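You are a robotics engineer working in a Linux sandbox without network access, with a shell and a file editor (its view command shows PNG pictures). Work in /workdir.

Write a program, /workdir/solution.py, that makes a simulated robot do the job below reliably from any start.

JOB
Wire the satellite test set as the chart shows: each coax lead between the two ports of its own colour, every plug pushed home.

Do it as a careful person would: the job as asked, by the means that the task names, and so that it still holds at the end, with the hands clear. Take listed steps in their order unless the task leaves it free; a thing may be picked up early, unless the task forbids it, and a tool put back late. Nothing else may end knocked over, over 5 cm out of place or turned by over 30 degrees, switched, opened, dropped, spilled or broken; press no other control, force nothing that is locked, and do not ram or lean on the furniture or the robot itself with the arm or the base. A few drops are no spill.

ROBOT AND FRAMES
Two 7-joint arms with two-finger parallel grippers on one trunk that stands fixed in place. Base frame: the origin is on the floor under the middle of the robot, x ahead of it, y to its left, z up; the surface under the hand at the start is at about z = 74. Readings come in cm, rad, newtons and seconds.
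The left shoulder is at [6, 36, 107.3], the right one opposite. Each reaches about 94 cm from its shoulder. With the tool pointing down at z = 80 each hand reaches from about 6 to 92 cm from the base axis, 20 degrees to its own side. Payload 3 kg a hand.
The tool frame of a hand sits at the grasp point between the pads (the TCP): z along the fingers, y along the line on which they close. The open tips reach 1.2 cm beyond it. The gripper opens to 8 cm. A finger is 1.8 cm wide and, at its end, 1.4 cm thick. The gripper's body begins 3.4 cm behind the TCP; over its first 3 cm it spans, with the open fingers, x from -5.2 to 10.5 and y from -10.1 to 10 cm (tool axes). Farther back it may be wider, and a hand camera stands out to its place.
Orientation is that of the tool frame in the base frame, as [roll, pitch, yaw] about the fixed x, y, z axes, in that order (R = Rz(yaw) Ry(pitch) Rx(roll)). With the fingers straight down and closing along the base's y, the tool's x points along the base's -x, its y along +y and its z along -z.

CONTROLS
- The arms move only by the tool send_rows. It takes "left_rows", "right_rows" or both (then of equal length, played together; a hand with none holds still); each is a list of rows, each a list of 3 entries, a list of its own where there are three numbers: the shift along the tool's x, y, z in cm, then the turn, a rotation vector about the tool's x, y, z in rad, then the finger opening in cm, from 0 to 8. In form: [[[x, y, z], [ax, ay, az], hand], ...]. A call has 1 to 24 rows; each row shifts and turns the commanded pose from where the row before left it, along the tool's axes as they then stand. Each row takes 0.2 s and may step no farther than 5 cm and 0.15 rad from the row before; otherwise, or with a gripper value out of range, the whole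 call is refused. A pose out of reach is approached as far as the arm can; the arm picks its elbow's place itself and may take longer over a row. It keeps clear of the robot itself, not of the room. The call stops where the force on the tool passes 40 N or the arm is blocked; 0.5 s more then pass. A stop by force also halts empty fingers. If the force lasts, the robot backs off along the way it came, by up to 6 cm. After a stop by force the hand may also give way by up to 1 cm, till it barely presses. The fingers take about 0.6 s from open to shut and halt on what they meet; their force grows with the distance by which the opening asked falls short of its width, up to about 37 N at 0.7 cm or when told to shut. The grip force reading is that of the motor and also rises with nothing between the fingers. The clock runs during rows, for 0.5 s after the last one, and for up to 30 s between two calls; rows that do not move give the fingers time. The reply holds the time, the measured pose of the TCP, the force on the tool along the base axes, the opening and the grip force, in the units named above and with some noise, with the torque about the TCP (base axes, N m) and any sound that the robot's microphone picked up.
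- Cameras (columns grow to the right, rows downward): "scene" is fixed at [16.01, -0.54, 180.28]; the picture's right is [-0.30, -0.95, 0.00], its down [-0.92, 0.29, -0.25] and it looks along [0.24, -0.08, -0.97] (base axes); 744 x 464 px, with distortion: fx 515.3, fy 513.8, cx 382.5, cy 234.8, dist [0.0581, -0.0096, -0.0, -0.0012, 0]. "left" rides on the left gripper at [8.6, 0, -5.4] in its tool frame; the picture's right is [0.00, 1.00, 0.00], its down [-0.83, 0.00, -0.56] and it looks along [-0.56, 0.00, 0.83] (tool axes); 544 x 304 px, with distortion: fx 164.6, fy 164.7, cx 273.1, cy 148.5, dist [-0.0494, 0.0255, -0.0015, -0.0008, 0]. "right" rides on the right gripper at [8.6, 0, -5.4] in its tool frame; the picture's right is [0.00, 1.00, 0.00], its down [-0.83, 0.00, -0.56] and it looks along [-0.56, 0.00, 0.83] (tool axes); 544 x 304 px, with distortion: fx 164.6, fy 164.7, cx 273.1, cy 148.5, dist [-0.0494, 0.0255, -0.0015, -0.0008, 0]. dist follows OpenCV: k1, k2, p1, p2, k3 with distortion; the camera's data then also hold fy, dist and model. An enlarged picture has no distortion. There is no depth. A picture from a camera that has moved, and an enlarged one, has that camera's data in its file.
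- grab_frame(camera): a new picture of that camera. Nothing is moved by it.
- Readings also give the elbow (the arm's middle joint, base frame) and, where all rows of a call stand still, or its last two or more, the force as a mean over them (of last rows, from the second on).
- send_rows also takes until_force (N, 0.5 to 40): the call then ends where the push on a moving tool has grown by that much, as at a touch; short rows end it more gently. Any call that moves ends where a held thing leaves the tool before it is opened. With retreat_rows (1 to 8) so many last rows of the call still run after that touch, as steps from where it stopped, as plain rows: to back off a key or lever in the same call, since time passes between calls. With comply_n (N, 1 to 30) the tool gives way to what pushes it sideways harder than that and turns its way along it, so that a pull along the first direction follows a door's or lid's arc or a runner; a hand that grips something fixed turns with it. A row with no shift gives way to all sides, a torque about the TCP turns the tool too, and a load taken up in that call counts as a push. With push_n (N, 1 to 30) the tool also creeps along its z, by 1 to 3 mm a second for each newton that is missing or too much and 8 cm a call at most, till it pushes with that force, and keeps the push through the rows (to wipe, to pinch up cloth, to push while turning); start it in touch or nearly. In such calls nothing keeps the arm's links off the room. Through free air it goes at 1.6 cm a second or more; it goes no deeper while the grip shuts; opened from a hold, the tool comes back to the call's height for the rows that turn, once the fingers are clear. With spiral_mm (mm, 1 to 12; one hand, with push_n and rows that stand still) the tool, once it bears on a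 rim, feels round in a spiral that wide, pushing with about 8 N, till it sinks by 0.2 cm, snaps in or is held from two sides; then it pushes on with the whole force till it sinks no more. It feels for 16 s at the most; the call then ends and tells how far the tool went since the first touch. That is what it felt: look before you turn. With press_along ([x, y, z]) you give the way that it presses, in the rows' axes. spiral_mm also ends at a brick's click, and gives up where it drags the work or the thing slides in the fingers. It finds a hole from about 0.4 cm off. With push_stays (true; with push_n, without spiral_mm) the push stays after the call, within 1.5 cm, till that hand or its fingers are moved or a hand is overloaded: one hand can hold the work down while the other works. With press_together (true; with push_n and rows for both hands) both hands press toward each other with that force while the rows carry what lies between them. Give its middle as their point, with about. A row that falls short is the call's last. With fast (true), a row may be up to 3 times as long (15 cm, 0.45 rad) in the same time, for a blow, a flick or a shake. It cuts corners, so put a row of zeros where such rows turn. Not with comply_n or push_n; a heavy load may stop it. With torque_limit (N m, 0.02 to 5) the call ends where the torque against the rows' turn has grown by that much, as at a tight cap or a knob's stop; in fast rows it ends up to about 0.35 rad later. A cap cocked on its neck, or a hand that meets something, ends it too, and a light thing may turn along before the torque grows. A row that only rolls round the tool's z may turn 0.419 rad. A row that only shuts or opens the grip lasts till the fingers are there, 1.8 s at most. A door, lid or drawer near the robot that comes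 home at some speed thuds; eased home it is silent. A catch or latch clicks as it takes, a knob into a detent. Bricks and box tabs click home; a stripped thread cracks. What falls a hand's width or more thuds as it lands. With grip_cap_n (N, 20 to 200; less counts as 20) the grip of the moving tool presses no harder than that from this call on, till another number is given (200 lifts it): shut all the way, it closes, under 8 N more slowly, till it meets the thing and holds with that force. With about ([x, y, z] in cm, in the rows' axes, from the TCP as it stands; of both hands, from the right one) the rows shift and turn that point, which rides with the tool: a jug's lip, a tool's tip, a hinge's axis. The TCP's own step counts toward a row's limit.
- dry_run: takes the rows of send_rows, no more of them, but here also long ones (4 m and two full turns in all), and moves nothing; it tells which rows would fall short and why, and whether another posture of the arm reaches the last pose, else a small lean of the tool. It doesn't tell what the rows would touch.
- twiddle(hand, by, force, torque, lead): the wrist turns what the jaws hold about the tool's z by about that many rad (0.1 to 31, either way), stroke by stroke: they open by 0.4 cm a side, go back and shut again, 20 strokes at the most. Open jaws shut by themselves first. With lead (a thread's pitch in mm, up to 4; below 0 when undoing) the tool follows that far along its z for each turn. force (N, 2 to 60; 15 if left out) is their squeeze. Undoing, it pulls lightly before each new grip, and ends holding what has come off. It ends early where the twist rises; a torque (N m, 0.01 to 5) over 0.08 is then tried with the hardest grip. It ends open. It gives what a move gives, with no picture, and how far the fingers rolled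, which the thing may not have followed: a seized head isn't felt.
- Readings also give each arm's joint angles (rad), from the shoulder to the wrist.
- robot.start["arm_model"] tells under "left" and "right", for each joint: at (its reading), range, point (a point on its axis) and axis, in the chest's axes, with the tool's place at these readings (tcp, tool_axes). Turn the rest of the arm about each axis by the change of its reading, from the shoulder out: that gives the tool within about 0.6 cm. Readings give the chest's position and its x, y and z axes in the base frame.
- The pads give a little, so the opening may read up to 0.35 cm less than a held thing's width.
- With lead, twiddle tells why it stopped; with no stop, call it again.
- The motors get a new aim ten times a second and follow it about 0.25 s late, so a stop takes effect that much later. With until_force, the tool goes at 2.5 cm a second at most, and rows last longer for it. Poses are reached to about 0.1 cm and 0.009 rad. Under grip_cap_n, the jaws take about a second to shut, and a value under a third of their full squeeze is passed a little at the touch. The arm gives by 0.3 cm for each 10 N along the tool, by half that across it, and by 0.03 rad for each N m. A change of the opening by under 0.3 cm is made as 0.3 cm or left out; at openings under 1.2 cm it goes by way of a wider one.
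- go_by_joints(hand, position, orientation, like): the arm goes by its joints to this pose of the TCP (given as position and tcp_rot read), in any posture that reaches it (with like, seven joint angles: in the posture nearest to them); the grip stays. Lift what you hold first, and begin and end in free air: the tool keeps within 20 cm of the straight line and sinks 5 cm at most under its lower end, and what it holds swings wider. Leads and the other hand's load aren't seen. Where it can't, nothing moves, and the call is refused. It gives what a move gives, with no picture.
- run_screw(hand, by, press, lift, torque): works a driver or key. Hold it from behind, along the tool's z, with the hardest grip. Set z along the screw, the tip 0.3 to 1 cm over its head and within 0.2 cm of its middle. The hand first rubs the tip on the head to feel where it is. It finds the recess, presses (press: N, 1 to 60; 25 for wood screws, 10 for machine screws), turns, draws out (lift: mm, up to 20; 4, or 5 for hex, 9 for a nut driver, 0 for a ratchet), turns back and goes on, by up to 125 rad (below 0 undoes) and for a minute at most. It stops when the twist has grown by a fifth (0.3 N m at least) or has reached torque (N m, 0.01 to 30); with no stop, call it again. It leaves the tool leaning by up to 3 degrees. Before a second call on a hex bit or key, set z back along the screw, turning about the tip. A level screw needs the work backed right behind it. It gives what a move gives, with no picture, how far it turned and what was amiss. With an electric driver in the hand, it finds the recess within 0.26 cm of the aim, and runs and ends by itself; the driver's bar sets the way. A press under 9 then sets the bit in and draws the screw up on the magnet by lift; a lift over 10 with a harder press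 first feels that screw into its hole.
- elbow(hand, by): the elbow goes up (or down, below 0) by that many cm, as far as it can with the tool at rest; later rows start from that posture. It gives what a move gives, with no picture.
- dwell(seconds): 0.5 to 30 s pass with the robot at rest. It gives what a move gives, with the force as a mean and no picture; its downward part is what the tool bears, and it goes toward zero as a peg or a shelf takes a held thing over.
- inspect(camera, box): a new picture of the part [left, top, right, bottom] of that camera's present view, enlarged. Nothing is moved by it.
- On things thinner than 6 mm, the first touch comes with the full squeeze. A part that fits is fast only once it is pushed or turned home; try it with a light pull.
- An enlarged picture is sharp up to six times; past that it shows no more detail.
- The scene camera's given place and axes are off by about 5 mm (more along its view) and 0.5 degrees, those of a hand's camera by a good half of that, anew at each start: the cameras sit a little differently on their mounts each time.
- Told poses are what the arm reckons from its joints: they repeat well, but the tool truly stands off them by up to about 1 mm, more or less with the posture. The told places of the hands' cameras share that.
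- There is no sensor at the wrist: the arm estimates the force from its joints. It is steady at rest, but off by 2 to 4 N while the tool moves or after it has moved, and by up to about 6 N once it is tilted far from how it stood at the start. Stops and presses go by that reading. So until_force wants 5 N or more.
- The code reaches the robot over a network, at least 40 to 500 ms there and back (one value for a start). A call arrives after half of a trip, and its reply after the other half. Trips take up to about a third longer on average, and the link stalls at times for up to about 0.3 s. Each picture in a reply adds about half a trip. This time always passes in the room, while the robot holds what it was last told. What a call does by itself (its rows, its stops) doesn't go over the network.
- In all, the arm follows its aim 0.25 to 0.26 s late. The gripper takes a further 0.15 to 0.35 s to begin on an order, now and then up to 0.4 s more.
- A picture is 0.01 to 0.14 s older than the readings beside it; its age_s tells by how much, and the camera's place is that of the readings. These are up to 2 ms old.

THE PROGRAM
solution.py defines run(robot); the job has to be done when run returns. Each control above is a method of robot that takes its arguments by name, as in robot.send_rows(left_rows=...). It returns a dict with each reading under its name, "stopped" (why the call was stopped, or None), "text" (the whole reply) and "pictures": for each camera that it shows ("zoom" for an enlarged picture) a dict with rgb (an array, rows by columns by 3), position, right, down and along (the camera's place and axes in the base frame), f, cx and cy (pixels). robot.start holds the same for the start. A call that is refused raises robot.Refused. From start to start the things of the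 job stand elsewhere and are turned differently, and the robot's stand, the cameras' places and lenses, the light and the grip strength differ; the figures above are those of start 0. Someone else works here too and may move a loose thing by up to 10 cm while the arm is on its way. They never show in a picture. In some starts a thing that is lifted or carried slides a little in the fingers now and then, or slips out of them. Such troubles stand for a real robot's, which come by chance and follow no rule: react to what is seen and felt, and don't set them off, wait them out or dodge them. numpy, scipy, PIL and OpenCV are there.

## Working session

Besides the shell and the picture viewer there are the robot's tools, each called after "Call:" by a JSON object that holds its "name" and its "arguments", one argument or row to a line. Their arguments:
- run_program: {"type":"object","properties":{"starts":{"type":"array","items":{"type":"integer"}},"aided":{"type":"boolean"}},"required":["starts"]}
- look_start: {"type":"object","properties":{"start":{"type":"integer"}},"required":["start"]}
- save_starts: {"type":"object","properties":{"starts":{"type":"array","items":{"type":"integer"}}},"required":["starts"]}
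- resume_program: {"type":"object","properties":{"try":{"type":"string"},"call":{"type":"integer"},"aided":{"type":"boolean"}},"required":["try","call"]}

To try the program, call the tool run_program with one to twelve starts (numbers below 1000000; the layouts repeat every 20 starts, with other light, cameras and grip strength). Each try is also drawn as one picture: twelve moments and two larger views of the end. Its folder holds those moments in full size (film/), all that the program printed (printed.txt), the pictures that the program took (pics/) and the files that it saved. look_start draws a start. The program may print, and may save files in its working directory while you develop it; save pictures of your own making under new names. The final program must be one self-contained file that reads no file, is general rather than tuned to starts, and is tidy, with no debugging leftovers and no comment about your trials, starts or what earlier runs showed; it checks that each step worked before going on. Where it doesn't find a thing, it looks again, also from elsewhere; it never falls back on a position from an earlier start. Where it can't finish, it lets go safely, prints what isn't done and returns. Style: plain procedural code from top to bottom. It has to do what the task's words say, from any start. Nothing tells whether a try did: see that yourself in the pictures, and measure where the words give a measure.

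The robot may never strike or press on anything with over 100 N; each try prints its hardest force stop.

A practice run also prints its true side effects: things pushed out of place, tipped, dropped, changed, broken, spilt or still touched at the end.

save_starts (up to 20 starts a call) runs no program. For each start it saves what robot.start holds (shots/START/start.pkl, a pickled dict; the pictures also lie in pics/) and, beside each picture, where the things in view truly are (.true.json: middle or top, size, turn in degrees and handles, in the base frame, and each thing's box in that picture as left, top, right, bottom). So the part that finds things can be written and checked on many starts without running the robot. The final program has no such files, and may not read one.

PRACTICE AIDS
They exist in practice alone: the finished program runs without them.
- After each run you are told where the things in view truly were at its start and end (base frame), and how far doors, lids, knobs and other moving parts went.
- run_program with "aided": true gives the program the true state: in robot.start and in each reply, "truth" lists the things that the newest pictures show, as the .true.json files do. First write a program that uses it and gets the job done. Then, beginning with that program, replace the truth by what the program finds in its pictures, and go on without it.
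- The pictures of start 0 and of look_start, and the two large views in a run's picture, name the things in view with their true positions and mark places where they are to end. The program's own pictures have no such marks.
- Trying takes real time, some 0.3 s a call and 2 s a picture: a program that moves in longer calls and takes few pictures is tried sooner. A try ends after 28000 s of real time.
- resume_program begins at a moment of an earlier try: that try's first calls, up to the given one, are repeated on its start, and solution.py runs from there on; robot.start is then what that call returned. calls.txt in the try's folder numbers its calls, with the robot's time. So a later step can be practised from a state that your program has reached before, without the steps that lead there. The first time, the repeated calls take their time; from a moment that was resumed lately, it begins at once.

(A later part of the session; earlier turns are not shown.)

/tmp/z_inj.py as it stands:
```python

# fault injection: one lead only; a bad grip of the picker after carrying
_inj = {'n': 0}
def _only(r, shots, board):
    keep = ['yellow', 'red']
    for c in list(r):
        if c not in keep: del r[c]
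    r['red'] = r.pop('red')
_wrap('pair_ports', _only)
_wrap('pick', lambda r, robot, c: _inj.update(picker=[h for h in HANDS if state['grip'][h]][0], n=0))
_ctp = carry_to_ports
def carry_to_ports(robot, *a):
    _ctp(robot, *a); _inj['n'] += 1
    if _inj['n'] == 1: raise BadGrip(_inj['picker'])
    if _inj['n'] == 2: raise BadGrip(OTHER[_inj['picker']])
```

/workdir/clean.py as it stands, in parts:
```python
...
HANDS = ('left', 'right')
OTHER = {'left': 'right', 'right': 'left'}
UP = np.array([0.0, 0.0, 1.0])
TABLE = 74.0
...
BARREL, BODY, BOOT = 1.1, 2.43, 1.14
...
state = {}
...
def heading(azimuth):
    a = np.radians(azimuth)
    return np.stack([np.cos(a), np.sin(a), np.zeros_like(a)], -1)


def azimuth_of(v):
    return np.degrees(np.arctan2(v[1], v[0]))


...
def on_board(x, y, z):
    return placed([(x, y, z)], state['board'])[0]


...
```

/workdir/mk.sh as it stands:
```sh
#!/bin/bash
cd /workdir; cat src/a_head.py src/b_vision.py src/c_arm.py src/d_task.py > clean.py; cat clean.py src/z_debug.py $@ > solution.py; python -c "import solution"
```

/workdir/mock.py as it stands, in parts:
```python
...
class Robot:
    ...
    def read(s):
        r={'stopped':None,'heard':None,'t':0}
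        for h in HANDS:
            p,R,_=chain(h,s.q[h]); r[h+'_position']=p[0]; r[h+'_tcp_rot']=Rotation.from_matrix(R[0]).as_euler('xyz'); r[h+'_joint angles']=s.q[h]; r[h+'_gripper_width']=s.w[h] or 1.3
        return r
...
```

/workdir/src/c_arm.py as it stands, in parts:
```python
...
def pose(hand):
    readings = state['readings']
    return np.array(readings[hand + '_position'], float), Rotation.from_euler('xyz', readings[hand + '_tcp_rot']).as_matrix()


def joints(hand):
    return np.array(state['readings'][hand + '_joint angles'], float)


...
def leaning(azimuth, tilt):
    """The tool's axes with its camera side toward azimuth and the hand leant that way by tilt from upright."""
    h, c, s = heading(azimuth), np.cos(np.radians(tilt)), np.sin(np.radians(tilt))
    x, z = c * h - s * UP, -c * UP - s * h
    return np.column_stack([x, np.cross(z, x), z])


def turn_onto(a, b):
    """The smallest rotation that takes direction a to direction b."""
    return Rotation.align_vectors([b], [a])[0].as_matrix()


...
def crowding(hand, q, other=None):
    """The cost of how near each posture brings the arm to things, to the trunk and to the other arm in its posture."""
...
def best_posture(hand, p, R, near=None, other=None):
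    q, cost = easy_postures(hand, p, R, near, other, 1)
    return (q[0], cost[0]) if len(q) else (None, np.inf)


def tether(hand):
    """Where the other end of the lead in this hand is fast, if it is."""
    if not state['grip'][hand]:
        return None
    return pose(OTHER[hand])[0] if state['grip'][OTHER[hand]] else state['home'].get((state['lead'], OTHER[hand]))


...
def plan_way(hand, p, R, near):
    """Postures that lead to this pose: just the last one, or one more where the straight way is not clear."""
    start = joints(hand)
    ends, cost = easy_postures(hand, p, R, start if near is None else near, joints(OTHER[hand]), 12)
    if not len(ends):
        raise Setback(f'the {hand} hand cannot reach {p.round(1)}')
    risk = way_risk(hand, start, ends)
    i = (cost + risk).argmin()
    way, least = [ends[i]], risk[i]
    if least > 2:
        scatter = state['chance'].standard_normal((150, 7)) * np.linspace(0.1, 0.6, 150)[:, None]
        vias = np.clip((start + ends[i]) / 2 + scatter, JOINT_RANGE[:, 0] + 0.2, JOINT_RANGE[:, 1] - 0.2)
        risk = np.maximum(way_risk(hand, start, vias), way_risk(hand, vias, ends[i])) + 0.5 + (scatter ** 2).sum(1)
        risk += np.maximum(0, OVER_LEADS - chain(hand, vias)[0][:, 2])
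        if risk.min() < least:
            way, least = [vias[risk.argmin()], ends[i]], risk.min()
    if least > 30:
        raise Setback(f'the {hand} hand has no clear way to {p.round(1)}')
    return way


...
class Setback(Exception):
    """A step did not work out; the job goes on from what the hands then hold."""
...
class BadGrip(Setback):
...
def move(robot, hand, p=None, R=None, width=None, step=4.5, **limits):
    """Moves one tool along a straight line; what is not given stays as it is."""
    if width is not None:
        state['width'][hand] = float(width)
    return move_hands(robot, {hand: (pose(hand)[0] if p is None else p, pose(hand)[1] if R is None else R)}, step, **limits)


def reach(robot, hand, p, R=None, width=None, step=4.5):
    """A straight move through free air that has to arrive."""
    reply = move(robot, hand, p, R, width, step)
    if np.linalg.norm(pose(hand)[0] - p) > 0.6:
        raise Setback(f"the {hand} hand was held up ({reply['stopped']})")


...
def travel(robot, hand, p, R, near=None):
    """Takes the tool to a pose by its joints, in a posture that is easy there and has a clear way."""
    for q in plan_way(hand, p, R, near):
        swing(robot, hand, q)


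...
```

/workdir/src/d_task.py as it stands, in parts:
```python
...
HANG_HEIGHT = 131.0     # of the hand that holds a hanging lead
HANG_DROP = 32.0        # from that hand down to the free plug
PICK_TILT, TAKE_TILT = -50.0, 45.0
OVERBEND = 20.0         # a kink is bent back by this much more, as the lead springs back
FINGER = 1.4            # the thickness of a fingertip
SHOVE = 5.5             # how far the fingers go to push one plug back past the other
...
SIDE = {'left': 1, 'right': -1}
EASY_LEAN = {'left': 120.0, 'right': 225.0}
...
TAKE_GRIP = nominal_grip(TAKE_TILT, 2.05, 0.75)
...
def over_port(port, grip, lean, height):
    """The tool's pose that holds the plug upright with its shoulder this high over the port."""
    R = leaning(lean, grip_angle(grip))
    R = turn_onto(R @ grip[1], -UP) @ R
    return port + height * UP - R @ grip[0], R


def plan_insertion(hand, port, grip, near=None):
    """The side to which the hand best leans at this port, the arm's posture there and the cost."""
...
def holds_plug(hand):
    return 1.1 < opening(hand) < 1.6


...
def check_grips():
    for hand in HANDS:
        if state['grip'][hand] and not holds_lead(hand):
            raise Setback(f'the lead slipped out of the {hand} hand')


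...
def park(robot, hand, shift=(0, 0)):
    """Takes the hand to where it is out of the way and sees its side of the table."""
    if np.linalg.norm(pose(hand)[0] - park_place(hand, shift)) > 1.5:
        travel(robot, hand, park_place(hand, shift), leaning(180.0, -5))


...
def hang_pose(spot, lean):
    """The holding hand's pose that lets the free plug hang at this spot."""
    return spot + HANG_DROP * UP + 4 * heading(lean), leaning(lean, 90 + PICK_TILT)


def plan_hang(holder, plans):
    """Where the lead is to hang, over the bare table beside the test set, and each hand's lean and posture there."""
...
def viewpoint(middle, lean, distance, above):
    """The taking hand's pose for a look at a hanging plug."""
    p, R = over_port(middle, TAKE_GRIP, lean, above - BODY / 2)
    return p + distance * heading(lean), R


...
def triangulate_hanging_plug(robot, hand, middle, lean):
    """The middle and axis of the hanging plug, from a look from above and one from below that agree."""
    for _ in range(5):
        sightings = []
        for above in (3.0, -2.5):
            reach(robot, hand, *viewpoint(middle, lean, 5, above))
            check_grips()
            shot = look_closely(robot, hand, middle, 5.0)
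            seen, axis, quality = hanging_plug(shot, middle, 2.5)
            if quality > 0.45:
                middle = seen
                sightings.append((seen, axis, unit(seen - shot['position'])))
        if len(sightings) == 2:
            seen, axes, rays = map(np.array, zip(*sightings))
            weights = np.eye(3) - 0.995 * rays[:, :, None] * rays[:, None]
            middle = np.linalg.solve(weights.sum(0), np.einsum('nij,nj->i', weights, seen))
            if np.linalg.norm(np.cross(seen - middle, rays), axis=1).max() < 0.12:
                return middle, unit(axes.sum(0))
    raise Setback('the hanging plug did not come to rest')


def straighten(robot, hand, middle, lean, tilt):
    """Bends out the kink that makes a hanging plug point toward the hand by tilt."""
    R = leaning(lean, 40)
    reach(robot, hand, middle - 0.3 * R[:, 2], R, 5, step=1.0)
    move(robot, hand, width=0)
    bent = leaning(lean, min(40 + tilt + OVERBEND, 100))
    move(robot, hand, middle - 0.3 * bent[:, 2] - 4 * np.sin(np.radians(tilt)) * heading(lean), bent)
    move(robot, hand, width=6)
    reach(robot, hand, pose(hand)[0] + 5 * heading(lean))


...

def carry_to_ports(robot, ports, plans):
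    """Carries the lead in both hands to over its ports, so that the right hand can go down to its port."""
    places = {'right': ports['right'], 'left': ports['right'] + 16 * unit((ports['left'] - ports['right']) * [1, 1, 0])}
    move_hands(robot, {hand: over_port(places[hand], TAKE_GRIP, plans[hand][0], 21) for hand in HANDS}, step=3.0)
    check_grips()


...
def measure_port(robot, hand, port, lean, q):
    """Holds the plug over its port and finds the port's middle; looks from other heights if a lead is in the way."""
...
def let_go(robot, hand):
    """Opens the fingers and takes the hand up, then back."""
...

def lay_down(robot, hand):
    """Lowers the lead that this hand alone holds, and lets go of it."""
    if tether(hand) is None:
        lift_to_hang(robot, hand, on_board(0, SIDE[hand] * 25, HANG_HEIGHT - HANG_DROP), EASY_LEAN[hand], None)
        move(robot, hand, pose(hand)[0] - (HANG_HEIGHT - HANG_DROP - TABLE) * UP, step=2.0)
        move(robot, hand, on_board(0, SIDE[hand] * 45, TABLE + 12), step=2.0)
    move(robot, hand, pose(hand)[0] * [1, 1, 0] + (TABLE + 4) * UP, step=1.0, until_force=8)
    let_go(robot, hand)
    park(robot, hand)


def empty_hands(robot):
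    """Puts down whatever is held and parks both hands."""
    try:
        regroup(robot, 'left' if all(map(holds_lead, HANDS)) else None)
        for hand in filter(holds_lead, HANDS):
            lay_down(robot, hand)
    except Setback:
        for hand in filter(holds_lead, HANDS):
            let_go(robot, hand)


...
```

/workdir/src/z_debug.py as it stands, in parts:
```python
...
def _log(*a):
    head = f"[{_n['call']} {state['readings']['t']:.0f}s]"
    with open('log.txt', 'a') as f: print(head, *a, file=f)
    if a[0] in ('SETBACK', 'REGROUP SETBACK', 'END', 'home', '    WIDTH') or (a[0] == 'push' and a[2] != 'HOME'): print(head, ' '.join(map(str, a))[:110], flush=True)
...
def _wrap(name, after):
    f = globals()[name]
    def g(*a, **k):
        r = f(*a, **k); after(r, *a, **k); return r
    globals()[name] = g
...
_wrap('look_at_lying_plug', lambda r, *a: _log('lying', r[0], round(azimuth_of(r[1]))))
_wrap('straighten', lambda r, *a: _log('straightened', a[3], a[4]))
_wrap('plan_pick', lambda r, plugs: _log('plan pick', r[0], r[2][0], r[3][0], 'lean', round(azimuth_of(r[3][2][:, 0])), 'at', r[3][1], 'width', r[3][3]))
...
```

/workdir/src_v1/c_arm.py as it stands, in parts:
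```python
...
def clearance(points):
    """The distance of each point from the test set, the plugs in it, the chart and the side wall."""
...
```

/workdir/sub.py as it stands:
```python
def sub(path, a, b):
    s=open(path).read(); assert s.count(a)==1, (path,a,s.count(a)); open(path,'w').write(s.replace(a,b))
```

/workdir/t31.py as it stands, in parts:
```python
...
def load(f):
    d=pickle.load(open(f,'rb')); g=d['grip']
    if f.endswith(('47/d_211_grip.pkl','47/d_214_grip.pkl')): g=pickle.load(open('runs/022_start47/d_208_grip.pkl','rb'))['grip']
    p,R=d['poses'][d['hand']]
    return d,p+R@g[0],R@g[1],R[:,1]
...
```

```bash
cd /workdir && cp -r src src_v4 && python - <<'E'
from sub import sub
import re
f='src/d_task.py'
s=open(f).read()
a=s.index('def straighten('); b=s.index('def carry_to_ports(')
s=s[:a]+'''def kink_turned_aside(holder, spot, lean, off):
    """The holding hand's lean and posture that turn a kinked plug aside; it now points off degrees beside the other hand."""
    leans = lean + np.array([-100, 100]) - ((off + 180) % 360 - 180)
    plans = [(lean, *best_posture(holder, *hang_pose(spot, lean), joints(holder), joints(OTHER[holder]))) for lean in leans]
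    return min(plans, key=lambda plan: plan[2])[:2]


def take_hanging_plug(robot, holder, plans):
    """Lifts the lead till it hangs free, and takes its lower plug with the other hand."""
    taker = OTHER[holder]
    spot, ways = plan_hang(holder, plans)
    move(robot, taker, width=6)
    for _ in range(3):
        lift_to_hang(robot, holder, spot, *ways[holder])
        middle, lean = find_hanging_plug(robot, taker, spot + BODY / 2 * UP, *ways[taker])
        middle, axis = triangulate_hanging_plug(robot, taker, middle, lean)
        if axis @ heading(lean) < 0.2:
            break
        reach(robot, taker, *viewpoint(middle, lean, 12, -3))
        ways[holder] = kink_turned_aside(holder, spot, ways[holder][0], azimuth_of(axis) - lean)
    else:
        raise Setback('the hanging plug points at the hand that is to take it')
    R = turn_onto(-UP, axis) @ leaning(lean, TAKE_TILT)
    reach(robot, taker, middle + BODY / 2 * axis - R @ TAKE_GRIP[0], R, 4, step=1.0)
    move(robot, taker, width=0)
    if not holds_plug(taker):
        raise Setback('the fingers missed the hanging plug')
    state['grip'][taker] = TAKE_GRIP
    if axis[2] > -0.93:
        travel(robot, taker, *over_port(spot, TAKE_GRIP, ways[taker][0], 7), ways[taker][1])


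'''+s[b:]
a=s.index('def lay_down('); b=s.index('def empty_hands(')
s=s[:a]+'''def lay_down(robot, hand):
    """Lets go of the lead that this hand alone holds; if its other end is free, it is first laid out on the table."""
    outward = 90.0 * SIDE[hand]
    if tether(hand) is None:
        lift_to_hang(robot, hand, on_board(0, SIDE[hand] * 25, HANG_HEIGHT - HANG_DROP), EASY_LEAN[hand], None)
        travel(robot, hand, on_board(0, SIDE[hand] * 28, TABLE + HANG_DROP - 2), leaning(outward, 0))
        travel(robot, hand, on_board(0, SIDE[hand] * 46, TABLE + 12), leaning(outward, PICK_TILT))
    place = pose(hand)[0]
    drop = min(place[2] - TABLE, clearance(place)) - 3
    move(robot, hand, place - max(drop, 0) * UP, step=1.0, until_force=8)
    let_go(robot, hand)
    park(robot, hand)


'''+s[b:]
open(f,'w').write(s)
sub(f,"OVERBEND = 20.0         # a kink is bent back by this much more, as the lead springs back\n","")
sub(f,"    for _ in range(5):\n        sightings = []","    for tolerance in (0.12, 0.12, 0.2, 0.3, 0.4):\n        sightings = []")
sub(f,"axis=1).max() < 0.12:","axis=1).max() < tolerance:")
sub('src/c_arm.py',"    if least > 30:","    if least > 30 + crowding(hand, start, joints(OTHER[hand]))[0]:")
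sub('src/z_debug.py',"_wrap('straighten', lambda r, *a: _log('straightened', a[3], a[4]))","_wrap('kink_turned_aside', lambda r, *a: _log('kink', a[2], a[3], '->', r[0]))\n_wrap('lay_down', lambda r, *a: _log('laid down', a[1]))\n_wrap('unplug', lambda r, *a: _log('unplugged', a[1]))")
E
python - <<'E'
import pickle
m={s:round(pickle.load(open(f'/workdir/shots/{s}/start.pkl','rb'))['left_position'][0],2) for s in range(41,53)}
print(m)
modes={43:'rehang',44:'rehang',45:'rehang',46:'rehang',49:'rehang',41:'unplug',42:'unplug',47:'drop',48:'drop',50:'lay',51:'lay',52:'dropcarry'}
open('/tmp/z_inj.py','w').write('''
# fault injection
_modes = %r
_inj = {'n': 0}
def _mode(r, robot):
    x = robot.start['left_position'][0]; _inj['mode'] = _modes[min(_modes, key=lambda k: abs(k - x))]; _log('END', 'mode', _inj['mode'])
_wrap('calibrate', _mode)
def _only(r, shots, board):
    for c in list(r):
        if c not in ('yellow', 'red'): del r[c]
    r['red'] = r.pop('red')
_wrap('pair_ports', _only)
_wrap('pick', lambda r, robot, c: _inj.update(picker=[h for h in HANDS if state['grip'][h]][0]))
def _once(k):
    k = (k, state['lead']); new = k not in _inj; _inj[k] = 1; return new
_ctp = carry_to_ports
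def carry_to_ports(robot, *a):
    _ctp(robot, *a)
    if _inj['mode'] == 'rehang' and _once('r'): raise BadGrip(_inj['picker'])
    if _inj['mode'] == 'dropcarry' and _once('r'):
        move(robot, _inj['picker'], width=3); check_grips()
_ins = insert
def insert(robot, hand, colour, port):
    if _inj['mode'] == 'unplug' and hand == 'left' and _once('u'):
        measure_port(robot, hand, port, *plan_insertion(hand, port, state['grip'][hand], joints(hand))[:2]); raise BadGrip(hand)
    return _ins(robot, hand, colour, port)
_lth = lift_to_hang
def lift_to_hang(robot, holder, *a):
    if _inj['mode'] == 'drop' and _once('d'):
        move(robot, holder, pose(holder)[0] + 22 * UP); move(robot, holder, width=3); check_grips()
    _lth(robot, holder, *a)
_fhp = find_hanging_plug
def find_hanging_plug(*a):
    r = _fhp(*a)
    if _inj['mode'] == 'lay' and (_once('a') or _once('b')): raise Setback('injected')
    return r
''' % {m[s]:v for s,v in modes.items()})
E
./mk.sh /tmp/z_inj.py
```

```text
{41: 39.95, 42: 38.05, 43: 50.41, 44: 56.8, 45: 55.63, 46: 51.47, 47: 57.16, 48: 45.37, 49: 45.0, 50: 50.34, 51: 51.39, 52: 44.09}
```

Call:
{"name": "run_program", "arguments": {
  "starts": [41,42,43,44,45,46,47,48,49,50,51,52]
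}}

```text
start 41: the program ran to its end; ended at 362 s after 189 calls; force stops 0; side effects: none; picture: runs/028_start41/film.png
truly, at the start (base frame, cm): black coax lead middle [60.9, 48.7, 74.3]; black coax plug middle [61.0, 37.6, 74.7], turned 13.0 degrees; black coax plug middle [65.6, 38.6, 74.7], turned 13.0 degrees; green coax lead middle [37.8, 49.1, 74.3]; green coax plug middle [38.0, 38.0, 74.7], turned 13.0 degrees; green coax plug middle [42.7, 39.1, 74.7], turned 13.0 degrees; red coax lead middle [51.0, 50.6, 74.3]; red coax plug middle [48.4, 39.7, 74.7], turned -1.0 degrees; red coax plug middle [53.2, 39.6, 74.7], turned -1.0 degrees; yellow coax lead middle [64.9, -25.9, 74.3]; yellow coax plug middle [57.6, -17.4, 74.7], turned 28.0 degrees; yellow coax plug middle [61.9, -15.1, 74.7], turned 28.0 degrees; white coax lead middle [40.5, -24.7, 74.3]; white coax plug middle [42.6, -13.8, 74.7], turned -23.0 degrees; white coax plug middle [47.0, -15.7, 74.7], turned -23.0 degrees; wiring chart middle [84.3, 0.1, 87.3], turned -87.0 degrees
truly, at the end (base frame, cm): black coax lead middle [60.9, 48.7, 74.3]; black coax plug middle [61.0, 37.6, 74.7], turned 13.0 degrees; black coax plug middle [65.6, 38.6, 74.7], turned 13.0 degrees; green coax lead middle [37.8, 49.1, 74.3]; green coax plug middle [38.0, 38.0, 74.7], turned 13.0 degrees; green coax plug middle [42.7, 39.1, 74.7], turned 13.0 degrees; red coax lead middle [51.2, 12.6, 84.0]; red coax plug middle [59.7, 8.0, 79.1], turned -22.0 degrees; red coax plug middle [53.2, 21.3, 81.5], turned 91.0 degrees; yellow coax lead middle [50.5, 8.6, 83.3]; yellow coax plug middle [49.5, 21.2, 81.5], turned -124.0 degrees; yellow coax plug middle [59.6, 0.7, 79.1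], turned 79.0 degrees; white coax lead middle [40.5, -24.7, 74.3]; white coax plug middle [42.6, -13.8, 74.7], turned -23.0 degrees; white coax plug middle [47.0, -15.7, 74.7], turned -23.0 degrees
[0 0s] END mode unplug
[41 78s] SETBACK yellow the plug in the left hand could not be pushed home
[85 164s] push left MISSED lean 115.0 shoulder-aim [ 0.01 -0.01  1.05] ahead/aside of found [ 0.17 -0.01] F [0.4, -2.1, 
[87 168s] push left STUCK lean 115.0 shoulder-aim [-0.    0.12  0.65] ahead/aside of found [ 0.48 -0.05] F [2.1, 0.0, 4.
[136 265s] SETBACK red the plug in the left hand could not be pushed home
[188 361s] home 4 real 1107 Fri Dec 25 17:33:23 2026

start 42: the program ran to its end; ended at 375 s after 178 calls; force stops 0; side effects: none; picture: runs/028_start42/film.png
truly, at the start (base frame, cm): black coax lead middle [57.7, 46.7, 74.5]; black coax plug middle [57.8, 35.5, 74.7], turned 10.0 degrees; black coax plug middle [62.4, 36.6, 74.7], turned 14.0 degrees; green coax lead middle [34.9, 49.2, 74.3]; green coax plug middle [34.2, 38.1, 74.7], turned 8.0 degrees; green coax plug middle [38.9, 38.8, 74.7], turned 9.0 degrees; red coax lead middle [53.2, 45.6, 74.3]; red coax plug middle [45.9, 37.1, 74.7], turned -28.0 degrees; red coax plug middle [50.1, 34.8, 74.7], turned -28.0 degrees; yellow coax lead middle [57.1, -30.2, 74.3]; yellow coax plug middle [52.2, -20.1, 74.7], turned 13.0 degrees; yellow coax plug middle [56.9, -19.0, 74.7], turned 13.0 degrees; white coax lead middle [44.0, -27.1, 74.3]; white coax plug middle [42.5, -16.1, 74.7], turned -5.0 degrees; white coax plug middle [47.3, -16.5, 74.7], turned -5.0 degrees; wiring chart middle [74.7, 6.8, 87.3], turned -96.0 degrees
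truly, at the end (base frame, cm): black coax lead middle [57.7, 46.7, 74.3]; black coax plug middle [57.7, 35.5, 74.7], turned 14.0 degrees; black coax plug middle [62.4, 36.6, 74.7], turned 14.0 degrees; green coax lead middle [34.9, 49.2, 74.3]; green coax plug middle [34.2, 38.1, 74.7], turned 8.0 degrees; green coax plug middle [38.9, 38.8, 74.7], turned 9.0 degrees; red coax lead middle [54.9, 16.7, 81.4]; red coax plug middle [48.2, 21.3, 81.5], turned 85.0 degrees; red coax plug middle [54.7, 8.0, 79.1], turned -18.0 degrees; yellow coax lead middle [46.5, 9.0, 84.9]; yellow coax plug middle [44.5, 21.2, 81.5], turned -142.0 degrees; yellow coax plug middle [54.6, 0.7, 79.1], turned 75.0 degrees; white coax lead middle [44.0, -27.1, 74.3]; white coax plug middle [42.5, -16.1, 74.7], turned -5.0 degrees; white coax plug middle [47.3, -16.5, 74.7], turned -5.0 degrees
[0 0s] END mode unplug
[41 81s] SETBACK yellow the plug in the left hand could not be pushed home
[124 273s] SETBACK red the plug in the left hand could not be pushed home
[175 374s] home 4 real 1034 Fri Dec 25 17:32:41 2026

start 43: the program ran to its end; ended at 364 s after 144 calls; force stops 0; side effects: none; picture: runs/028_start43/film.png
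truly, at the start (base frame, cm): black coax lead middle [69.3, 38.4, 74.3]; black coax plug middle [64.1, 28.5, 74.7], turned -15.0 degrees; black coax plug middle [68.8, 27.3, 74.7], turned -15.0 degrees; green coax lead middle [38.6, 35.1, 74.3]; green coax plug middle [38.9, 24.0, 74.7], turned 14.0 degrees; green coax plug middle [43.6, 25.2, 74.7], turned 14.0 degrees; red coax lead middle [51.9, 40.1, 74.3]; red coax plug middle [53.6, 29.1, 74.7], turned 21.0 degrees; red coax plug middle [58.0, 30.8, 74.7], turned 21.0 degrees; yellow coax lead middle [71.0, -35.6, 74.3]; yellow coax plug middle [67.9, -24.9, 74.7], turned 4.0 degrees; yellow coax plug middle [72.7, -24.6, 74.7], turned 4.0 degrees; white coax lead middle [53.3, -37.9, 74.3]; white coax plug middle [52.9, -26.8, 74.7], turned -10.0 degrees; white coax plug middle [57.6, -27.6, 74.7], turned -10.0 degrees
truly, at the end (base frame, cm): black coax lead middle [69.3, 38.4, 74.3]; black coax plug middle [64.1, 28.5, 74.7], turned -15.0 degrees; black coax plug middle [68.8, 27.3, 74.7], turned -15.0 degrees; green coax lead middle [38.6, 35.1, 74.3]; green coax plug middle [38.9, 24.0, 74.7], turned 14.0 degrees; green coax plug middle [43.6, 25.2, 74.7], turned 14.0 degrees; red coax lead middle [57.6, 3.5, 80.3]; red coax plug middle [64.7, -2.1, 79.1], turned -37.0 degrees; red coax plug middle [58.2, 11.3, 81.5], turned 133.0 degrees; yellow coax lead middle [60.9, 2.3, 80.4]; yellow coax plug middle [64.6, -9.4, 79.1], turned 172.0 degrees; yellow coax plug middle [54.5, 11.2, 81.5], turned -99.0 degrees; white coax lead middle [53.3, -37.9, 74.3]; white coax plug middle [52.9, -26.8, 74.7], turned -10.0 degrees; white coax plug middle [57.6, -27.6, 74.7], turned -10.0 degrees
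[0 0s] END mode rehang
[28 67s] SETBACK yellow the plug in the right hand could not be pushed home
[100 267s] SETBACK red the plug in the left hand could not be pushed home
[119 312s]     WIDTH left 1.37 -> 1.32 in go_by_joints left
[144 361s] home 4 real 1031 Fri Dec 25 17:32:44 2026

start 44: the program ran to its end; ended at 420 s after 193 calls; force stops 0; side effects: none; picture: runs/028_start44/film.png
truly, at the start (base frame, cm): black coax lead middle [68.1, 27.5, 74.3]; black coax plug middle [68.1, 16.3, 74.7], turned 12.0 degrees; black coax plug middle [72.8, 17.4, 74.7], turned 12.0 degrees; green coax lead middle [42.2, 27.4, 74.3]; green coax plug middle [43.6, 16.3, 74.7], turned 20.0 degrees; green coax plug middle [48.2, 17.9, 74.7], turned 20.0 degrees; red coax lead middle [59.5, 30.9, 74.3]; red coax plug middle [54.7, 20.8, 74.7], turned -13.0 degrees; red coax plug middle [59.4, 19.7, 74.7], turned -13.0 degrees; yellow coax lead middle [64.3, -48.8, 74.3]; yellow coax plug middle [61.3, -38.0, 74.7], turned 3.0 degrees; yellow coax plug middle [66.1, -37.8, 74.7], turned 3.0 degrees; white coax lead middle [56.8, -48.1, 74.3]; white coax plug middle [50.4, -39.1, 74.7], turned 23.0 degrees; white coax plug middle [54.8, -37.2, 74.7], turned 23.0 degrees; wiring chart middle [85.6, -21.8, 87.3], turned -101.0 degrees
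truly, at the end (base frame, cm): black coax lead middle [68.1, 27.5, 74.3]; black coax plug middle [68.1, 16.3, 74.7], turned 12.0 degrees; black coax plug middle [72.8, 17.4, 74.7], turned 12.0 degrees; green coax lead middle [42.2, 27.4, 74.3]; green coax plug middle [43.6, 16.3, 74.7], turned 20.0 degrees; green coax plug middle [48.2, 17.9, 74.7], turned 20.0 degrees; red coax lead middle [57.3, -6.3, 80.6]; red coax plug middle [64.7, -12.0, 79.1], turned -16.0 degrees; red coax plug middle [58.2, 1.3, 81.5], turned 85.0 degrees; yellow coax lead middle [61.3, -6.7, 80.1]; yellow coax plug middle [64.7, -19.3, 79.1], turned 162.0 degrees; yellow coax plug middle [54.6, 1.3, 81.5], turned -92.0 degrees; white coax lead middle [56.8, -48.1, 74.3]; white coax plug middle [50.4, -39.1, 74.7], turned 23.0 degrees; white coax plug middle [54.8, -37.2, 74.7], turned 23.0 degrees; wiring chart middle [85.6, -21.8, 87.3], turned -101.0 degrees
[0 0s] END mode rehang
[28 60s] SETBACK yellow the plug in the right hand could not be pushed home
[99 224s] SETBACK red the plug in the left hand could not be pushed home
[126 283s] push right MISSED lean 225.0 shoulder-aim [0.11 0.24 1.16] ahead/aside of found [-0.06 -0.09] F [2.2, -0.4, 2.
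[128 286s] push right MISSED lean 225.0 shoulder-aim [0.12 0.07 1.12] ahead/aside of found [0.24 0.04] F [1.0, -0.5, 3.1]
[130 290s] push right STUCK lean 225.0 shoulder-aim [0.12 0.01 0.58] ahead/aside of found [-0.08  0.07] F [1.1, 0.0, 5.7]
[136 300s] push right MISSED lean 225.0 shoulder-aim [0.02 0.06 0.82] ahead/aside of found [ 0.13 -0.03] F [0.9, -2.5, 9.
[138 304s] push right MISSED lean 225.0 shoulder-aim [-0.03  0.16  0.82] ahead/aside of found [0.1  0.01] F [-1.2, -0.1, 
[140 308s] push right MISSED lean 225.0 shoulder-aim [ 0.16 -0.05  0.81] ahead/aside of found [ 0.12 -0.  ] F [-0.2, -0.8
[146 317s] push right STUCK lean 225.0 shoulder-aim [0.06 0.05 0.7 ] ahead/aside of found [0.12 0.01] F [2.9, -0.5, 6.7]
[147 318s] SETBACK red the plug in the right hand could not be pushed home
[193 419s] home 4 real 1253 Fri Dec 25 17:36:58 2026

start 45: the program ran to its end; ended at 292 s after 137 calls; force stops 0; side effects: none; picture: runs/028_start45/film.png
truly, at the start (base frame, cm): black coax lead middle [70.5, 39.4, 74.3]; black coax plug middle [66.1, 29.1, 74.7], turned -10.0 degrees; black coax plug middle [70.9, 28.2, 74.7], turned -10.0 degrees; green coax lead middle [44.5, 43.3, 74.3]; green coax plug middle [43.4, 32.2, 74.7], turned 7.0 degrees; green coax plug middle [48.1, 32.7, 74.7], turned 7.0 degrees; red coax lead middle [62.0, 40.3, 74.3]; red coax plug middle [55.8, 31.0, 74.7], turned -22.0 degrees; red coax plug middle [60.2, 29.3, 74.7], turned -22.0 degrees; yellow coax lead middle [63.8, -33.5, 74.3]; yellow coax plug middle [67.4, -22.9, 74.7], turned -31.0 degrees; yellow coax plug middle [71.5, -25.4, 74.7], turned -31.0 degrees; white coax lead middle [49.7, -31.3, 74.3]; white coax plug middle [49.1, -20.2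, 74.7], turned -10.0 degrees; white coax plug middle [53.9, -21.0, 74.7], turned -10.0 degrees; wiring chart middle [87.4, 10.0, 87.3], turned -95.0 degrees
truly, at the end (base frame, cm): black coax lead middle [70.5, 39.4, 74.3]; black coax plug middle [66.1, 29.1, 74.7], turned -10.0 degrees; black coax plug middle [70.9, 28.2, 74.7], turned -10.0 degrees; green coax lead middle [44.5, 43.3, 74.3]; green coax plug middle [43.4, 32.2, 74.7], turned 7.0 degrees; green coax plug middle [48.1, 32.7, 74.7], turned 7.0 degrees; red coax lead middle [56.4, 7.5, 82.8]; red coax plug middle [64.6, 2.9, 79.3], turned -37.0 degrees; red coax plug middle [58.2, 16.3, 81.5], turned 128.0 degrees; yellow coax lead middle [55.5, 4.3, 81.3]; yellow coax plug middle [54.5, 16.3, 81.5], turned -131.0 degrees; yellow coax plug middle [64.7, -4.3, 79.0], turned -165.0 degrees; white coax lead middle [49.7, -31.3, 74.3]; white coax plug middle [49.1, -20.2, 74.7], turned -10.0 degrees; white coax plug middle [53.9, -21.0, 74.7], turned -10.0 degrees
[0 0s] END mode rehang
[28 62s] SETBACK yellow the plug in the right hand could not be pushed home
[90 202s] SETBACK red the plug in the left hand could not be pushed home
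[136 290s] home 4 real 915 Fri Dec 25 17:30:15 2026

start 46: the program ran to its end; ended at 369 s after 155 calls; force stops 0; side effects: none; picture: runs/028_start46/film.png
truly, at the start (base frame, cm): black coax lead middle [64.2, 25.1, 74.3]; black coax plug middle [64.3, 13.9, 74.7], turned 13.0 degrees; black coax plug middle [69.0, 15.0, 74.7], turned 13.0 degrees; green coax lead middle [46.1, 30.8, 74.3]; green coax plug middle [43.8, 19.9, 74.7], turned 0.0 degrees; green coax plug middle [48.6, 20.0, 74.7], turned 0.0 degrees; red coax lead middle [55.4, 26.6, 74.3]; red coax plug middle [53.2, 15.6, 74.7], turned 1.0 degrees; red coax plug middle [58.0, 15.7, 74.7], turned 1.0 degrees; yellow coax lead middle [61.5, -50.7, 74.3]; yellow coax plug middle [58.4, -40.0, 74.7], turned 3.0 degrees; yellow coax plug middle [63.2, -39.8, 74.7], turned 3.0 degrees; white coax lead middle [47.7, -47.8, 74.3]; white coax plug middle [46.6, -36.7, 74.7], turned -7.0 degrees; white coax plug middle [51.4, -37.3, 74.7], turned -7.0 degrees
truly, at the end (base frame, cm): black coax lead middle [64.2, 25.1, 74.3]; black coax plug middle [64.3, 13.9, 74.7], turned 13.0 degrees; black coax plug middle [69.0, 15.0, 74.7], turned 13.0 degrees; green coax lead middle [46.1, 30.8, 74.3]; green coax plug middle [43.8, 19.9, 74.7], turned 0.0 degrees; green coax plug middle [48.6, 20.0, 74.7], turned 0.0 degrees; red coax lead middle [56.6, -7.4, 82.1]; red coax plug middle [64.7, -12.1, 79.3], turned -39.0 degrees; red coax plug middle [58.2, 1.3, 81.5], turned 123.0 degrees; yellow coax lead middle [55.2, -10.3, 81.3]; yellow coax plug middle [54.5, 1.3, 81.5], turned -136.0 degrees; yellow coax plug middle [64.7, -19.3, 79.1], turned 157.0 degrees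; white coax lead middle [47.7, -47.8, 74.3]; white coax plug middle [46.6, -36.7, 74.7], turned -7.0 degrees; white coax plug middle [51.4, -37.3, 74.7], turned -7.0 degrees
[0 0s] END mode rehang
[28 63s] SETBACK yellow the plug in the right hand could not be pushed home
[50 117s] SETBACK yellow the plug in the right hand could not be pushed home
[112 274s] SETBACK red the plug in the left hand could not be pushed home
[155 367s] home 4 real 1082 Fri Dec 25 17:33:02 2026

start 47: the program ran to its end; ended at 415 s after 213 calls; force stops 0; side effects: none; picture: runs/028_start47/film.png
truly, at the start (base frame, cm): black coax lead middle [67.0, 35.1, 74.3]; black coax plug middle [62.5, 24.9, 74.7], turned -11.0 degrees; black coax plug middle [67.2, 23.9, 74.7], turned -11.0 degrees; green coax lead middle [42.7, 34.0, 74.3]; green coax plug middle [36.9, 24.1, 74.7], turned -26.0 degrees; green coax plug middle [41.0, 23.4, 74.7], turned -18.0 degrees; red coax lead middle [49.6, 29.8, 74.3]; red coax plug middle [47.9, 18.8, 74.7], turned 3.0 degrees; red coax plug middle [52.7, 19.1, 74.7], turned 5.0 degrees; yellow coax lead middle [57.0, -43.7, 74.3]; yellow coax plug middle [61.0, -33.4, 74.7], turned -34.0 degrees; yellow coax plug middle [65.0, -36.0, 74.7], turned -34.0 degrees; white coax lead middle [37.0, -42.4, 74.3]; white coax plug middle [38.9, -31.5, 74.7], turned -22.0 degrees; white coax plug middle [43.4, -33.3, 74.7], turned -22.0 degrees; wiring chart middle [79.6, -6.4, 87.3], turned -96.0 degrees
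truly, at the end (base frame, cm): black coax lead middle [67.0, 35.1, 74.3]; black coax plug middle [62.5, 24.9, 74.7], turned -11.0 degrees; black coax plug middle [67.2, 23.9, 74.7], turned -11.0 degrees; green coax lead middle [42.7, 34.0, 74.3]; green coax plug middle [36.9, 24.1, 74.7], turned -26.0 degrees; green coax plug middle [41.0, 23.4, 74.7], turned -18.0 degrees; red coax lead middle [61.6, 1.7, 83.6]; red coax plug middle [53.2, 6.3, 81.5], turned 133.0 degrees; red coax plug middle [59.7, -7.1, 79.1], turned -49.0 degrees; yellow coax lead middle [57.4, -2.2, 80.8]; yellow coax plug middle [49.6, 6.3, 81.5], turned 69.0 degrees; yellow coax plug middle [59.6, -14.3, 79.1], turned -104.0 degrees; white coax lead middle [37.0, -42.4, 74.3]; white coax plug middle [38.9, -31.5, 74.7], turned -22.0 degrees; white coax plug middle [43.4, -33.3, 74.7], turned -22.0 degrees
[0 0s] END mode drop
[17 27s] SETBACK yellow the lead slipped out of the right hand
[60 112s] SETBACK yellow its plugs could not be parted
[105 204s] SETBACK yellow its plugs could not be parted
[163 322s] SETBACK red the lead slipped out of the left hand
[213 414s] home 4 real 1033 Fri Dec 25 17:33:15 2026

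start 48: the program ran to its end; ended at 396 s after 183 calls; force stops 0; side effects: none; picture: runs/028_start48/film.png
truly, at the start (base frame, cm): black coax lead middle [70.7, 41.0, 74.3]; black coax plug middle [66.4, 30.7, 74.7], turned -11.0 degrees; black coax plug middle [71.1, 29.8, 74.7], turned -11.0 degrees; green coax lead middle [34.3, 39.0, 74.3]; green coax plug middle [36.1, 28.0, 74.7], turned 22.0 degrees; green coax plug middle [40.6, 29.8, 74.7], turned 22.0 degrees; red coax lead middle [52.6, 43.0, 74.3]; red coax plug middle [52.5, 31.9, 74.7], turned 12.0 degrees; red coax plug middle [57.2, 32.8, 74.7], turned 12.0 degrees; yellow coax lead middle [59.3, -35.8, 74.3]; yellow coax plug middle [57.7, -24.8, 74.7], turned -4.0 degrees; yellow coax plug middle [62.5, -25.2, 74.7], turned -4.0 degrees; white coax lead middle [43.1, -36.4, 74.3]; white coax plug middle [45.6, -25.5, 74.7], turned -25.0 degrees; white coax plug middle [50.0, -27.6, 74.7], turned -25.0 degrees; wiring chart middle [80.4, -3.9, 87.3], turned -101.0 degrees
truly, at the end (base frame, cm): black coax lead middle [70.7, 41.0, 74.3]; black coax plug middle [66.4, 30.7, 74.7], turned -11.0 degrees; black coax plug middle [71.1, 29.8, 74.7], turned -11.0 degrees; green coax lead middle [34.3, 39.0, 74.3]; green coax plug middle [36.1, 28.0, 74.7], turned 22.0 degrees; green coax plug middle [40.6, 29.8, 74.7], turned 22.0 degrees; red coax lead middle [52.0, 6.6, 86.1]; red coax plug middle [59.7, 3.0, 79.2], turned -26.0 degrees; red coax plug middle [53.2, 16.3, 81.5], turned 132.0 degrees; yellow coax lead middle [57.4, 8.2, 80.5]; yellow coax plug middle [49.6, 16.3, 81.5], turned 87.0 degrees; yellow coax plug middle [59.6, -4.3, 79.1], turned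 -99.0 degrees; white coax lead middle [43.1, -36.4, 74.3]; white coax plug middle [45.6, -25.5, 74.7], turned -25.0 degrees; white coax plug middle [50.0, -27.6, 74.7], turned -25.0 degrees
[0 0s] END mode drop
[18 32s] SETBACK yellow the lead slipped out of the right hand
[47 91s] SETBACK yellow the plug is no longer where it was seen
[105 224s] SETBACK red the lead slipped out of the left hand
[158 351s] push right MISSED lean 225.0 shoulder-aim [0.07 0.2  1.08] ahead/aside of found [-0.   -0.09] F [1.9, 1.6, 2.6
[160 356s] push right STUCK lean 225.0 shoulder-aim [0.03 0.11 0.33] ahead/aside of found [ 0.27 -0.06] F [1.5, 2.1, 3.1]
[183 394s] home 4 real 1011 Fri Dec 25 17:32:50 2026

start 49: the program ran to its end; ended at 333 s after 153 calls; force stops 0; side effects: none; picture: runs/028_start49/film.png
truly, at the start (base frame, cm): black coax lead middle [64.9, 48.8, 74.3]; black coax plug middle [58.7, 39.6, 74.7], turned -21.0 degrees; black coax plug middle [63.2, 37.8, 74.7], turned -21.0 degrees; green coax lead middle [36.4, 49.4, 74.3]; green coax plug middle [36.0, 38.3, 74.7], turned 10.0 degrees; green coax plug middle [40.7, 39.2, 74.7], turned 10.0 degrees; red coax lead middle [53.4, 49.0, 74.3]; red coax plug middle [46.4, 40.3, 74.7], turned -26.0 degrees; red coax plug middle [50.7, 38.1, 74.7], turned -26.0 degrees; yellow coax lead middle [52.6, -24.9, 74.3]; yellow coax plug middle [55.1, -14.1, 74.7], turned -26.0 degrees; yellow coax plug middle [59.5, -16.2, 74.7], turned -26.0 degrees; white coax lead middle [47.5, -31.0, 74.4]; white coax plug middle [42.5, -21.0, 74.7], turned 14.0 degrees; white coax plug middle [47.2, -19.9, 74.7], turned 7.0 degrees; wiring chart middle [78.3, 7.2, 87.3], turned -98.0 degrees
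truly, at the end (base frame, cm): black coax lead middle [64.9, 48.8, 74.3]; black coax plug middle [58.7, 39.6, 74.7], turned -21.0 degrees; black coax plug middle [63.2, 37.8, 74.7], turned -21.0 degrees; green coax lead middle [36.4, 49.4, 74.3]; green coax plug middle [36.0, 38.3, 74.7], turned 10.0 degrees; green coax plug middle [40.7, 39.2, 74.7], turned 10.0 degrees; red coax lead middle [55.7, 17.0, 81.5]; red coax plug middle [48.2, 21.3, 81.5], turned 108.0 degrees; red coax plug middle [54.7, 7.9, 79.2], turned -66.0 degrees; yellow coax lead middle [45.3, 9.4, 81.5]; yellow coax plug middle [44.6, 21.3, 81.5], turned -124.0 degrees; yellow coax plug middle [54.7, 0.7, 79.1], turned 171.0 degrees; white coax lead middle [47.8, -30.9, 74.3]; white coax plug middle [42.5, -21.0, 74.7], turned 14.0 degrees; white coax plug middle [47.4, -19.8, 74.7], turned 18.0 degrees
[0 0s] END mode rehang
[28 66s] SETBACK yellow the plug in the right hand could not be pushed home
[90 212s] SETBACK red the plug in the left hand could not be pushed home
[98 224s]     WIDTH right 1.39 -> 1.33 in go_by_joints right
[117 278s] push right STUCK lean 225.0 shoulder-aim [0.03 0.01 0.33] ahead/aside of found [0.16 0.01] F [-0.7, 1.9, 2.3]
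[134 307s] push left MISSED lean 110.0 shoulder-aim [-0.01  0.06  1.03] ahead/aside of found [ 0.25 -0.01] F [0.2, 1.7, 0
[136 310s] push left MISSED lean 110.0 shoulder-aim [-0.08 -0.06  1.04] ahead/aside of found [0.34 0.09] F [1.1, 0.9, -0.
[138 313s] push left MISSED lean 110.0 shoulder-aim [0.05 0.01 1.05] ahead/aside of found [ 0.01 -0.05] F [0.4, 1.1, 1.0]
[152 331s] home 4 real 999 Fri Dec 25 17:31:38 2026

start 50: the program ran to its end; ended at 393 s after 190 calls; force stops 0; side effects: none; picture: runs/028_start50/film.png
truly, at the start (base frame, cm): black coax lead middle [69.0, 28.0, 74.3]; black coax plug middle [66.4, 17.2, 74.7], turned -1.0 degrees; black coax plug middle [71.2, 17.1, 74.7], turned -1.0 degrees; green coax lead middle [33.6, 40.9, 74.3]; green coax plug middle [36.0, 30.0, 74.7], turned 25.0 degrees; green coax plug middle [40.4, 32.0, 74.7], turned 25.0 degrees; red coax lead middle [55.0, 35.3, 74.3]; red coax plug middle [48.3, 26.4, 74.7], turned -24.0 degrees; red coax plug middle [52.7, 24.4, 74.7], turned -24.0 degrees; yellow coax lead middle [51.8, -36.9, 74.4]; yellow coax plug middle [55.5, -26.5, 74.7], turned -29.0 degrees; yellow coax plug middle [57.9, -27.9, 74.7], turned -23.0 degrees; white coax lead middle [45.4, -38.7, 74.4]; white coax plug middle [41.0, -28.4, 74.7], turned 11.0 degrees; white coax plug middle [45.9, -27.5, 74.7], turned 9.0 degrees; wiring chart middle [75.8, -9.2, 87.3], turned -99.0 degrees
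truly, at the end (base frame, cm): black coax lead middle [69.0, 28.0, 74.3]; black coax plug middle [66.4, 17.2, 74.7], turned -1.0 degrees; black coax plug middle [71.2, 17.1, 74.7], turned -1.0 degrees; green coax lead middle [33.6, 40.9, 74.3]; green coax plug middle [36.0, 30.0, 74.7], turned 25.0 degrees; green coax plug middle [40.4, 32.0, 74.7], turned 25.0 degrees; red coax lead middle [48.1, 0.9, 84.1]; red coax plug middle [48.2, 11.3, 81.5], turned -52.0 degrees; red coax plug middle [54.7, -2.1, 79.1], turned 174.0 degrees; yellow coax lead middle [46.9, -0.3, 81.3]; yellow coax plug middle [44.6, 11.3, 81.5], turned -12.0 degrees; yellow coax plug middle [54.7, -9.3, 79.1], turned 173.0 degrees; white coax lead middle [52.2, -38.1, 74.3]; white coax plug middle [43.8, -28.8, 74.7], turned 39.0 degrees; white coax plug middle [48.4, -30.0, 74.7], turned 50.0 degrees
[0 0s] END mode lay
[31 60s] SETBACK yellow injected
[40 83s] SETBACK yellow injected
[109 229s] SETBACK red injected
[118 253s] SETBACK red injected
[162 355s] SETBACK red the right arm did not move (it found no way there; nothing moved)
[187 392s] home 4 real 1061 Fri Dec 25 17:33:46 2026

start 51: the program ran to its end; ended at 495 s after 233 calls; force stops 0; side effects: none; picture: runs/028_start51/film.png
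truly, at the start (base frame, cm): black coax lead middle [54.8, 37.3, 74.3]; black coax plug middle [57.2, 26.4, 74.7], turned 25.0 degrees; black coax plug middle [61.5, 28.4, 74.7], turned 25.0 degrees; green coax lead middle [33.9, 35.0, 74.3]; green coax plug middle [30.0, 24.5, 74.7], turned -8.0 degrees; green coax plug middle [34.7, 23.9, 74.7], turned -8.0 degrees; red coax lead middle [43.2, 38.5, 74.3]; red coax plug middle [42.4, 27.4, 74.7], turned 9.0 degrees; red coax plug middle [47.1, 28.1, 74.7], turned 9.0 degrees; yellow coax lead middle [50.5, -35.1, 74.4]; yellow coax plug middle [51.7, -24.1, 74.7], turned -16.0 degrees; yellow coax plug middle [56.3, -25.6, 74.7], turned -20.0 degrees; white coax lead middle [44.7, -37.7, 74.4]; white coax plug middle [38.1, -28.6, 74.7], turned 23.0 degrees; white coax plug middle [42.6, -26.8, 74.7], turned 23.0 degrees; wiring chart middle [77.5, -5.1, 87.3], turned -103.0 degrees
truly, at the end (base frame, cm): black coax lead middle [54.8, 37.3, 74.3]; black coax plug middle [57.2, 26.4, 74.7], turned 24.0 degrees; black coax plug middle [61.5, 28.4, 74.7], turned 25.0 degrees; green coax lead middle [33.9, 35.0, 74.3]; green coax plug middle [30.0, 24.5, 74.7], turned -8.0 degrees; green coax plug middle [34.7, 23.9, 74.7], turned -8.0 degrees; red coax lead middle [49.0, 0.9, 86.8]; red coax plug middle [48.2, 11.3, 81.5], turned -47.0 degrees; red coax plug middle [54.7, -2.0, 79.1], turned -159.0 degrees; yellow coax lead middle [53.2, 3.3, 81.6]; yellow coax plug middle [54.6, -9.3, 79.1], turned -98.0 degrees; yellow coax plug middle [44.4, 11.2, 82.2], turned 24.0 degrees; white coax lead middle [47.8, -37.3, 74.3]; white coax plug middle [39.5, -28.6, 74.7], turned 36.0 degrees; white coax plug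 middle [44.7, -27.6, 74.7], turned 39.0 degrees
[0 0s] END mode lay
[22 42s] SETBACK yellow injected
[31 63s] SETBACK yellow injected
[110 239s] SETBACK red injected
[119 263s] SETBACK red injected
[157 349s] SETBACK red the plug in the right hand could not be pushed home
[177 391s] SETBACK red the plug in the right hand could not be pushed home
[231 495s] home 4 real 1370 Fri Dec 25 17:38:22 2026

start 52: the program ran to its end; ended at 357 s after 153 calls; force stops 1, the hardest at 48 N; side effects: none; picture: runs/028_start52/film.png
truly, at the start (base frame, cm): black coax lead middle [68.8, 42.6, 74.3]; black coax plug middle [62.0, 33.9, 74.7], turned -26.0 degrees; black coax plug middle [66.3, 31.8, 74.7], turned -26.0 degrees; green coax lead middle [42.1, 42.7, 74.3]; green coax plug middle [39.1, 32.0, 74.7], turned -3.0 degrees; green coax plug middle [43.9, 31.7, 74.7], turned -3.0 degrees; red coax lead middle [50.6, 39.1, 74.3]; red coax plug middle [48.8, 28.1, 74.7], turned 3.0 degrees; red coax plug middle [53.5, 28.4, 74.7], turned 3.0 degrees; yellow coax lead middle [55.7, -30.5, 74.3]; yellow coax plug middle [54.3, -19.5, 74.7], turned -6.0 degrees; yellow coax plug middle [59.1, -20.0, 74.7], turned -6.0 degrees; white coax lead middle [42.6, -33.9, 74.3]; white coax plug middle [39.6, -23.2, 74.7], turned 3.0 degrees; white coax plug middle [44.4, -22.9, 74.7], turned 3.0 degrees; wiring chart middle [81.8, 6.0, 87.3], turned -89.0 degrees
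truly, at the end (base frame, cm): black coax lead middle [68.8, 42.6, 74.3]; black coax plug middle [62.0, 33.9, 74.7], turned -26.0 degrees; black coax plug middle [66.3, 31.8, 74.7], turned -26.0 degrees; green coax lead middle [42.1, 42.7, 74.3]; green coax plug middle [39.1, 32.0, 74.7], turned -3.0 degrees; green coax plug middle [43.9, 31.7, 74.7], turned -3.0 degrees; red coax lead middle [51.4, 6.4, 80.6]; red coax plug middle [59.6, 3.0, 79.3], turned -20.0 degrees; red coax plug middle [53.2, 16.3, 81.5], turned 139.0 degrees; yellow coax lead middle [50.2, 4.0, 81.8]; yellow coax plug middle [49.5, 16.3, 81.5], turned -131.0 degrees; yellow coax plug middle [59.7, -4.3, 79.1], turned 162.0 degrees; white coax lead middle [42.6, -33.9, 74.3]; white coax plug middle [39.6, -23.2, 74.7], turned 3.0 degrees; white coax plug middle [44.4, -22.9, 74.7], turned 3.0 degrees
[0 0s] END mode dropcarry
[29 70s] SETBACK yellow the lead slipped out of the right hand
[55 138s] push right MISSED lean 250.0 shoulder-aim [-0.07 -0.01  1.06] ahead/aside of found [ 0.23 -0.06] F [0.4, -1.2,
[93 233s] SETBACK red the lead slipped out of the left hand
[119 299s] push right STUCK lean 210.0 shoulder-aim [0.01 0.02 0.79] ahead/aside of found [ 0.17 -0.01] F [4.1, 0.8, 7.7]
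[125 309s] push right MISSED lean 225.0 shoulder-aim [-0.03  0.29  1.17] ahead/aside of found [ 0.   -0.22] F [2.3, 1.5, 
[127 313s] push right MISSED lean 225.0 shoulder-aim [ 0.08 -0.01  1.15] ahead/aside of found [0.14 0.21] F [1.7, 2.4, 7.
[129 317s] push right STUCK lean 225.0 shoulder-aim [ 0.07 -0.08  0.66] ahead/aside of found [ 0.2  -0.04] F [2.8, -0.1, 
[152 354s] home 4 real 1057 Fri Dec 25 17:33:07 2026
```

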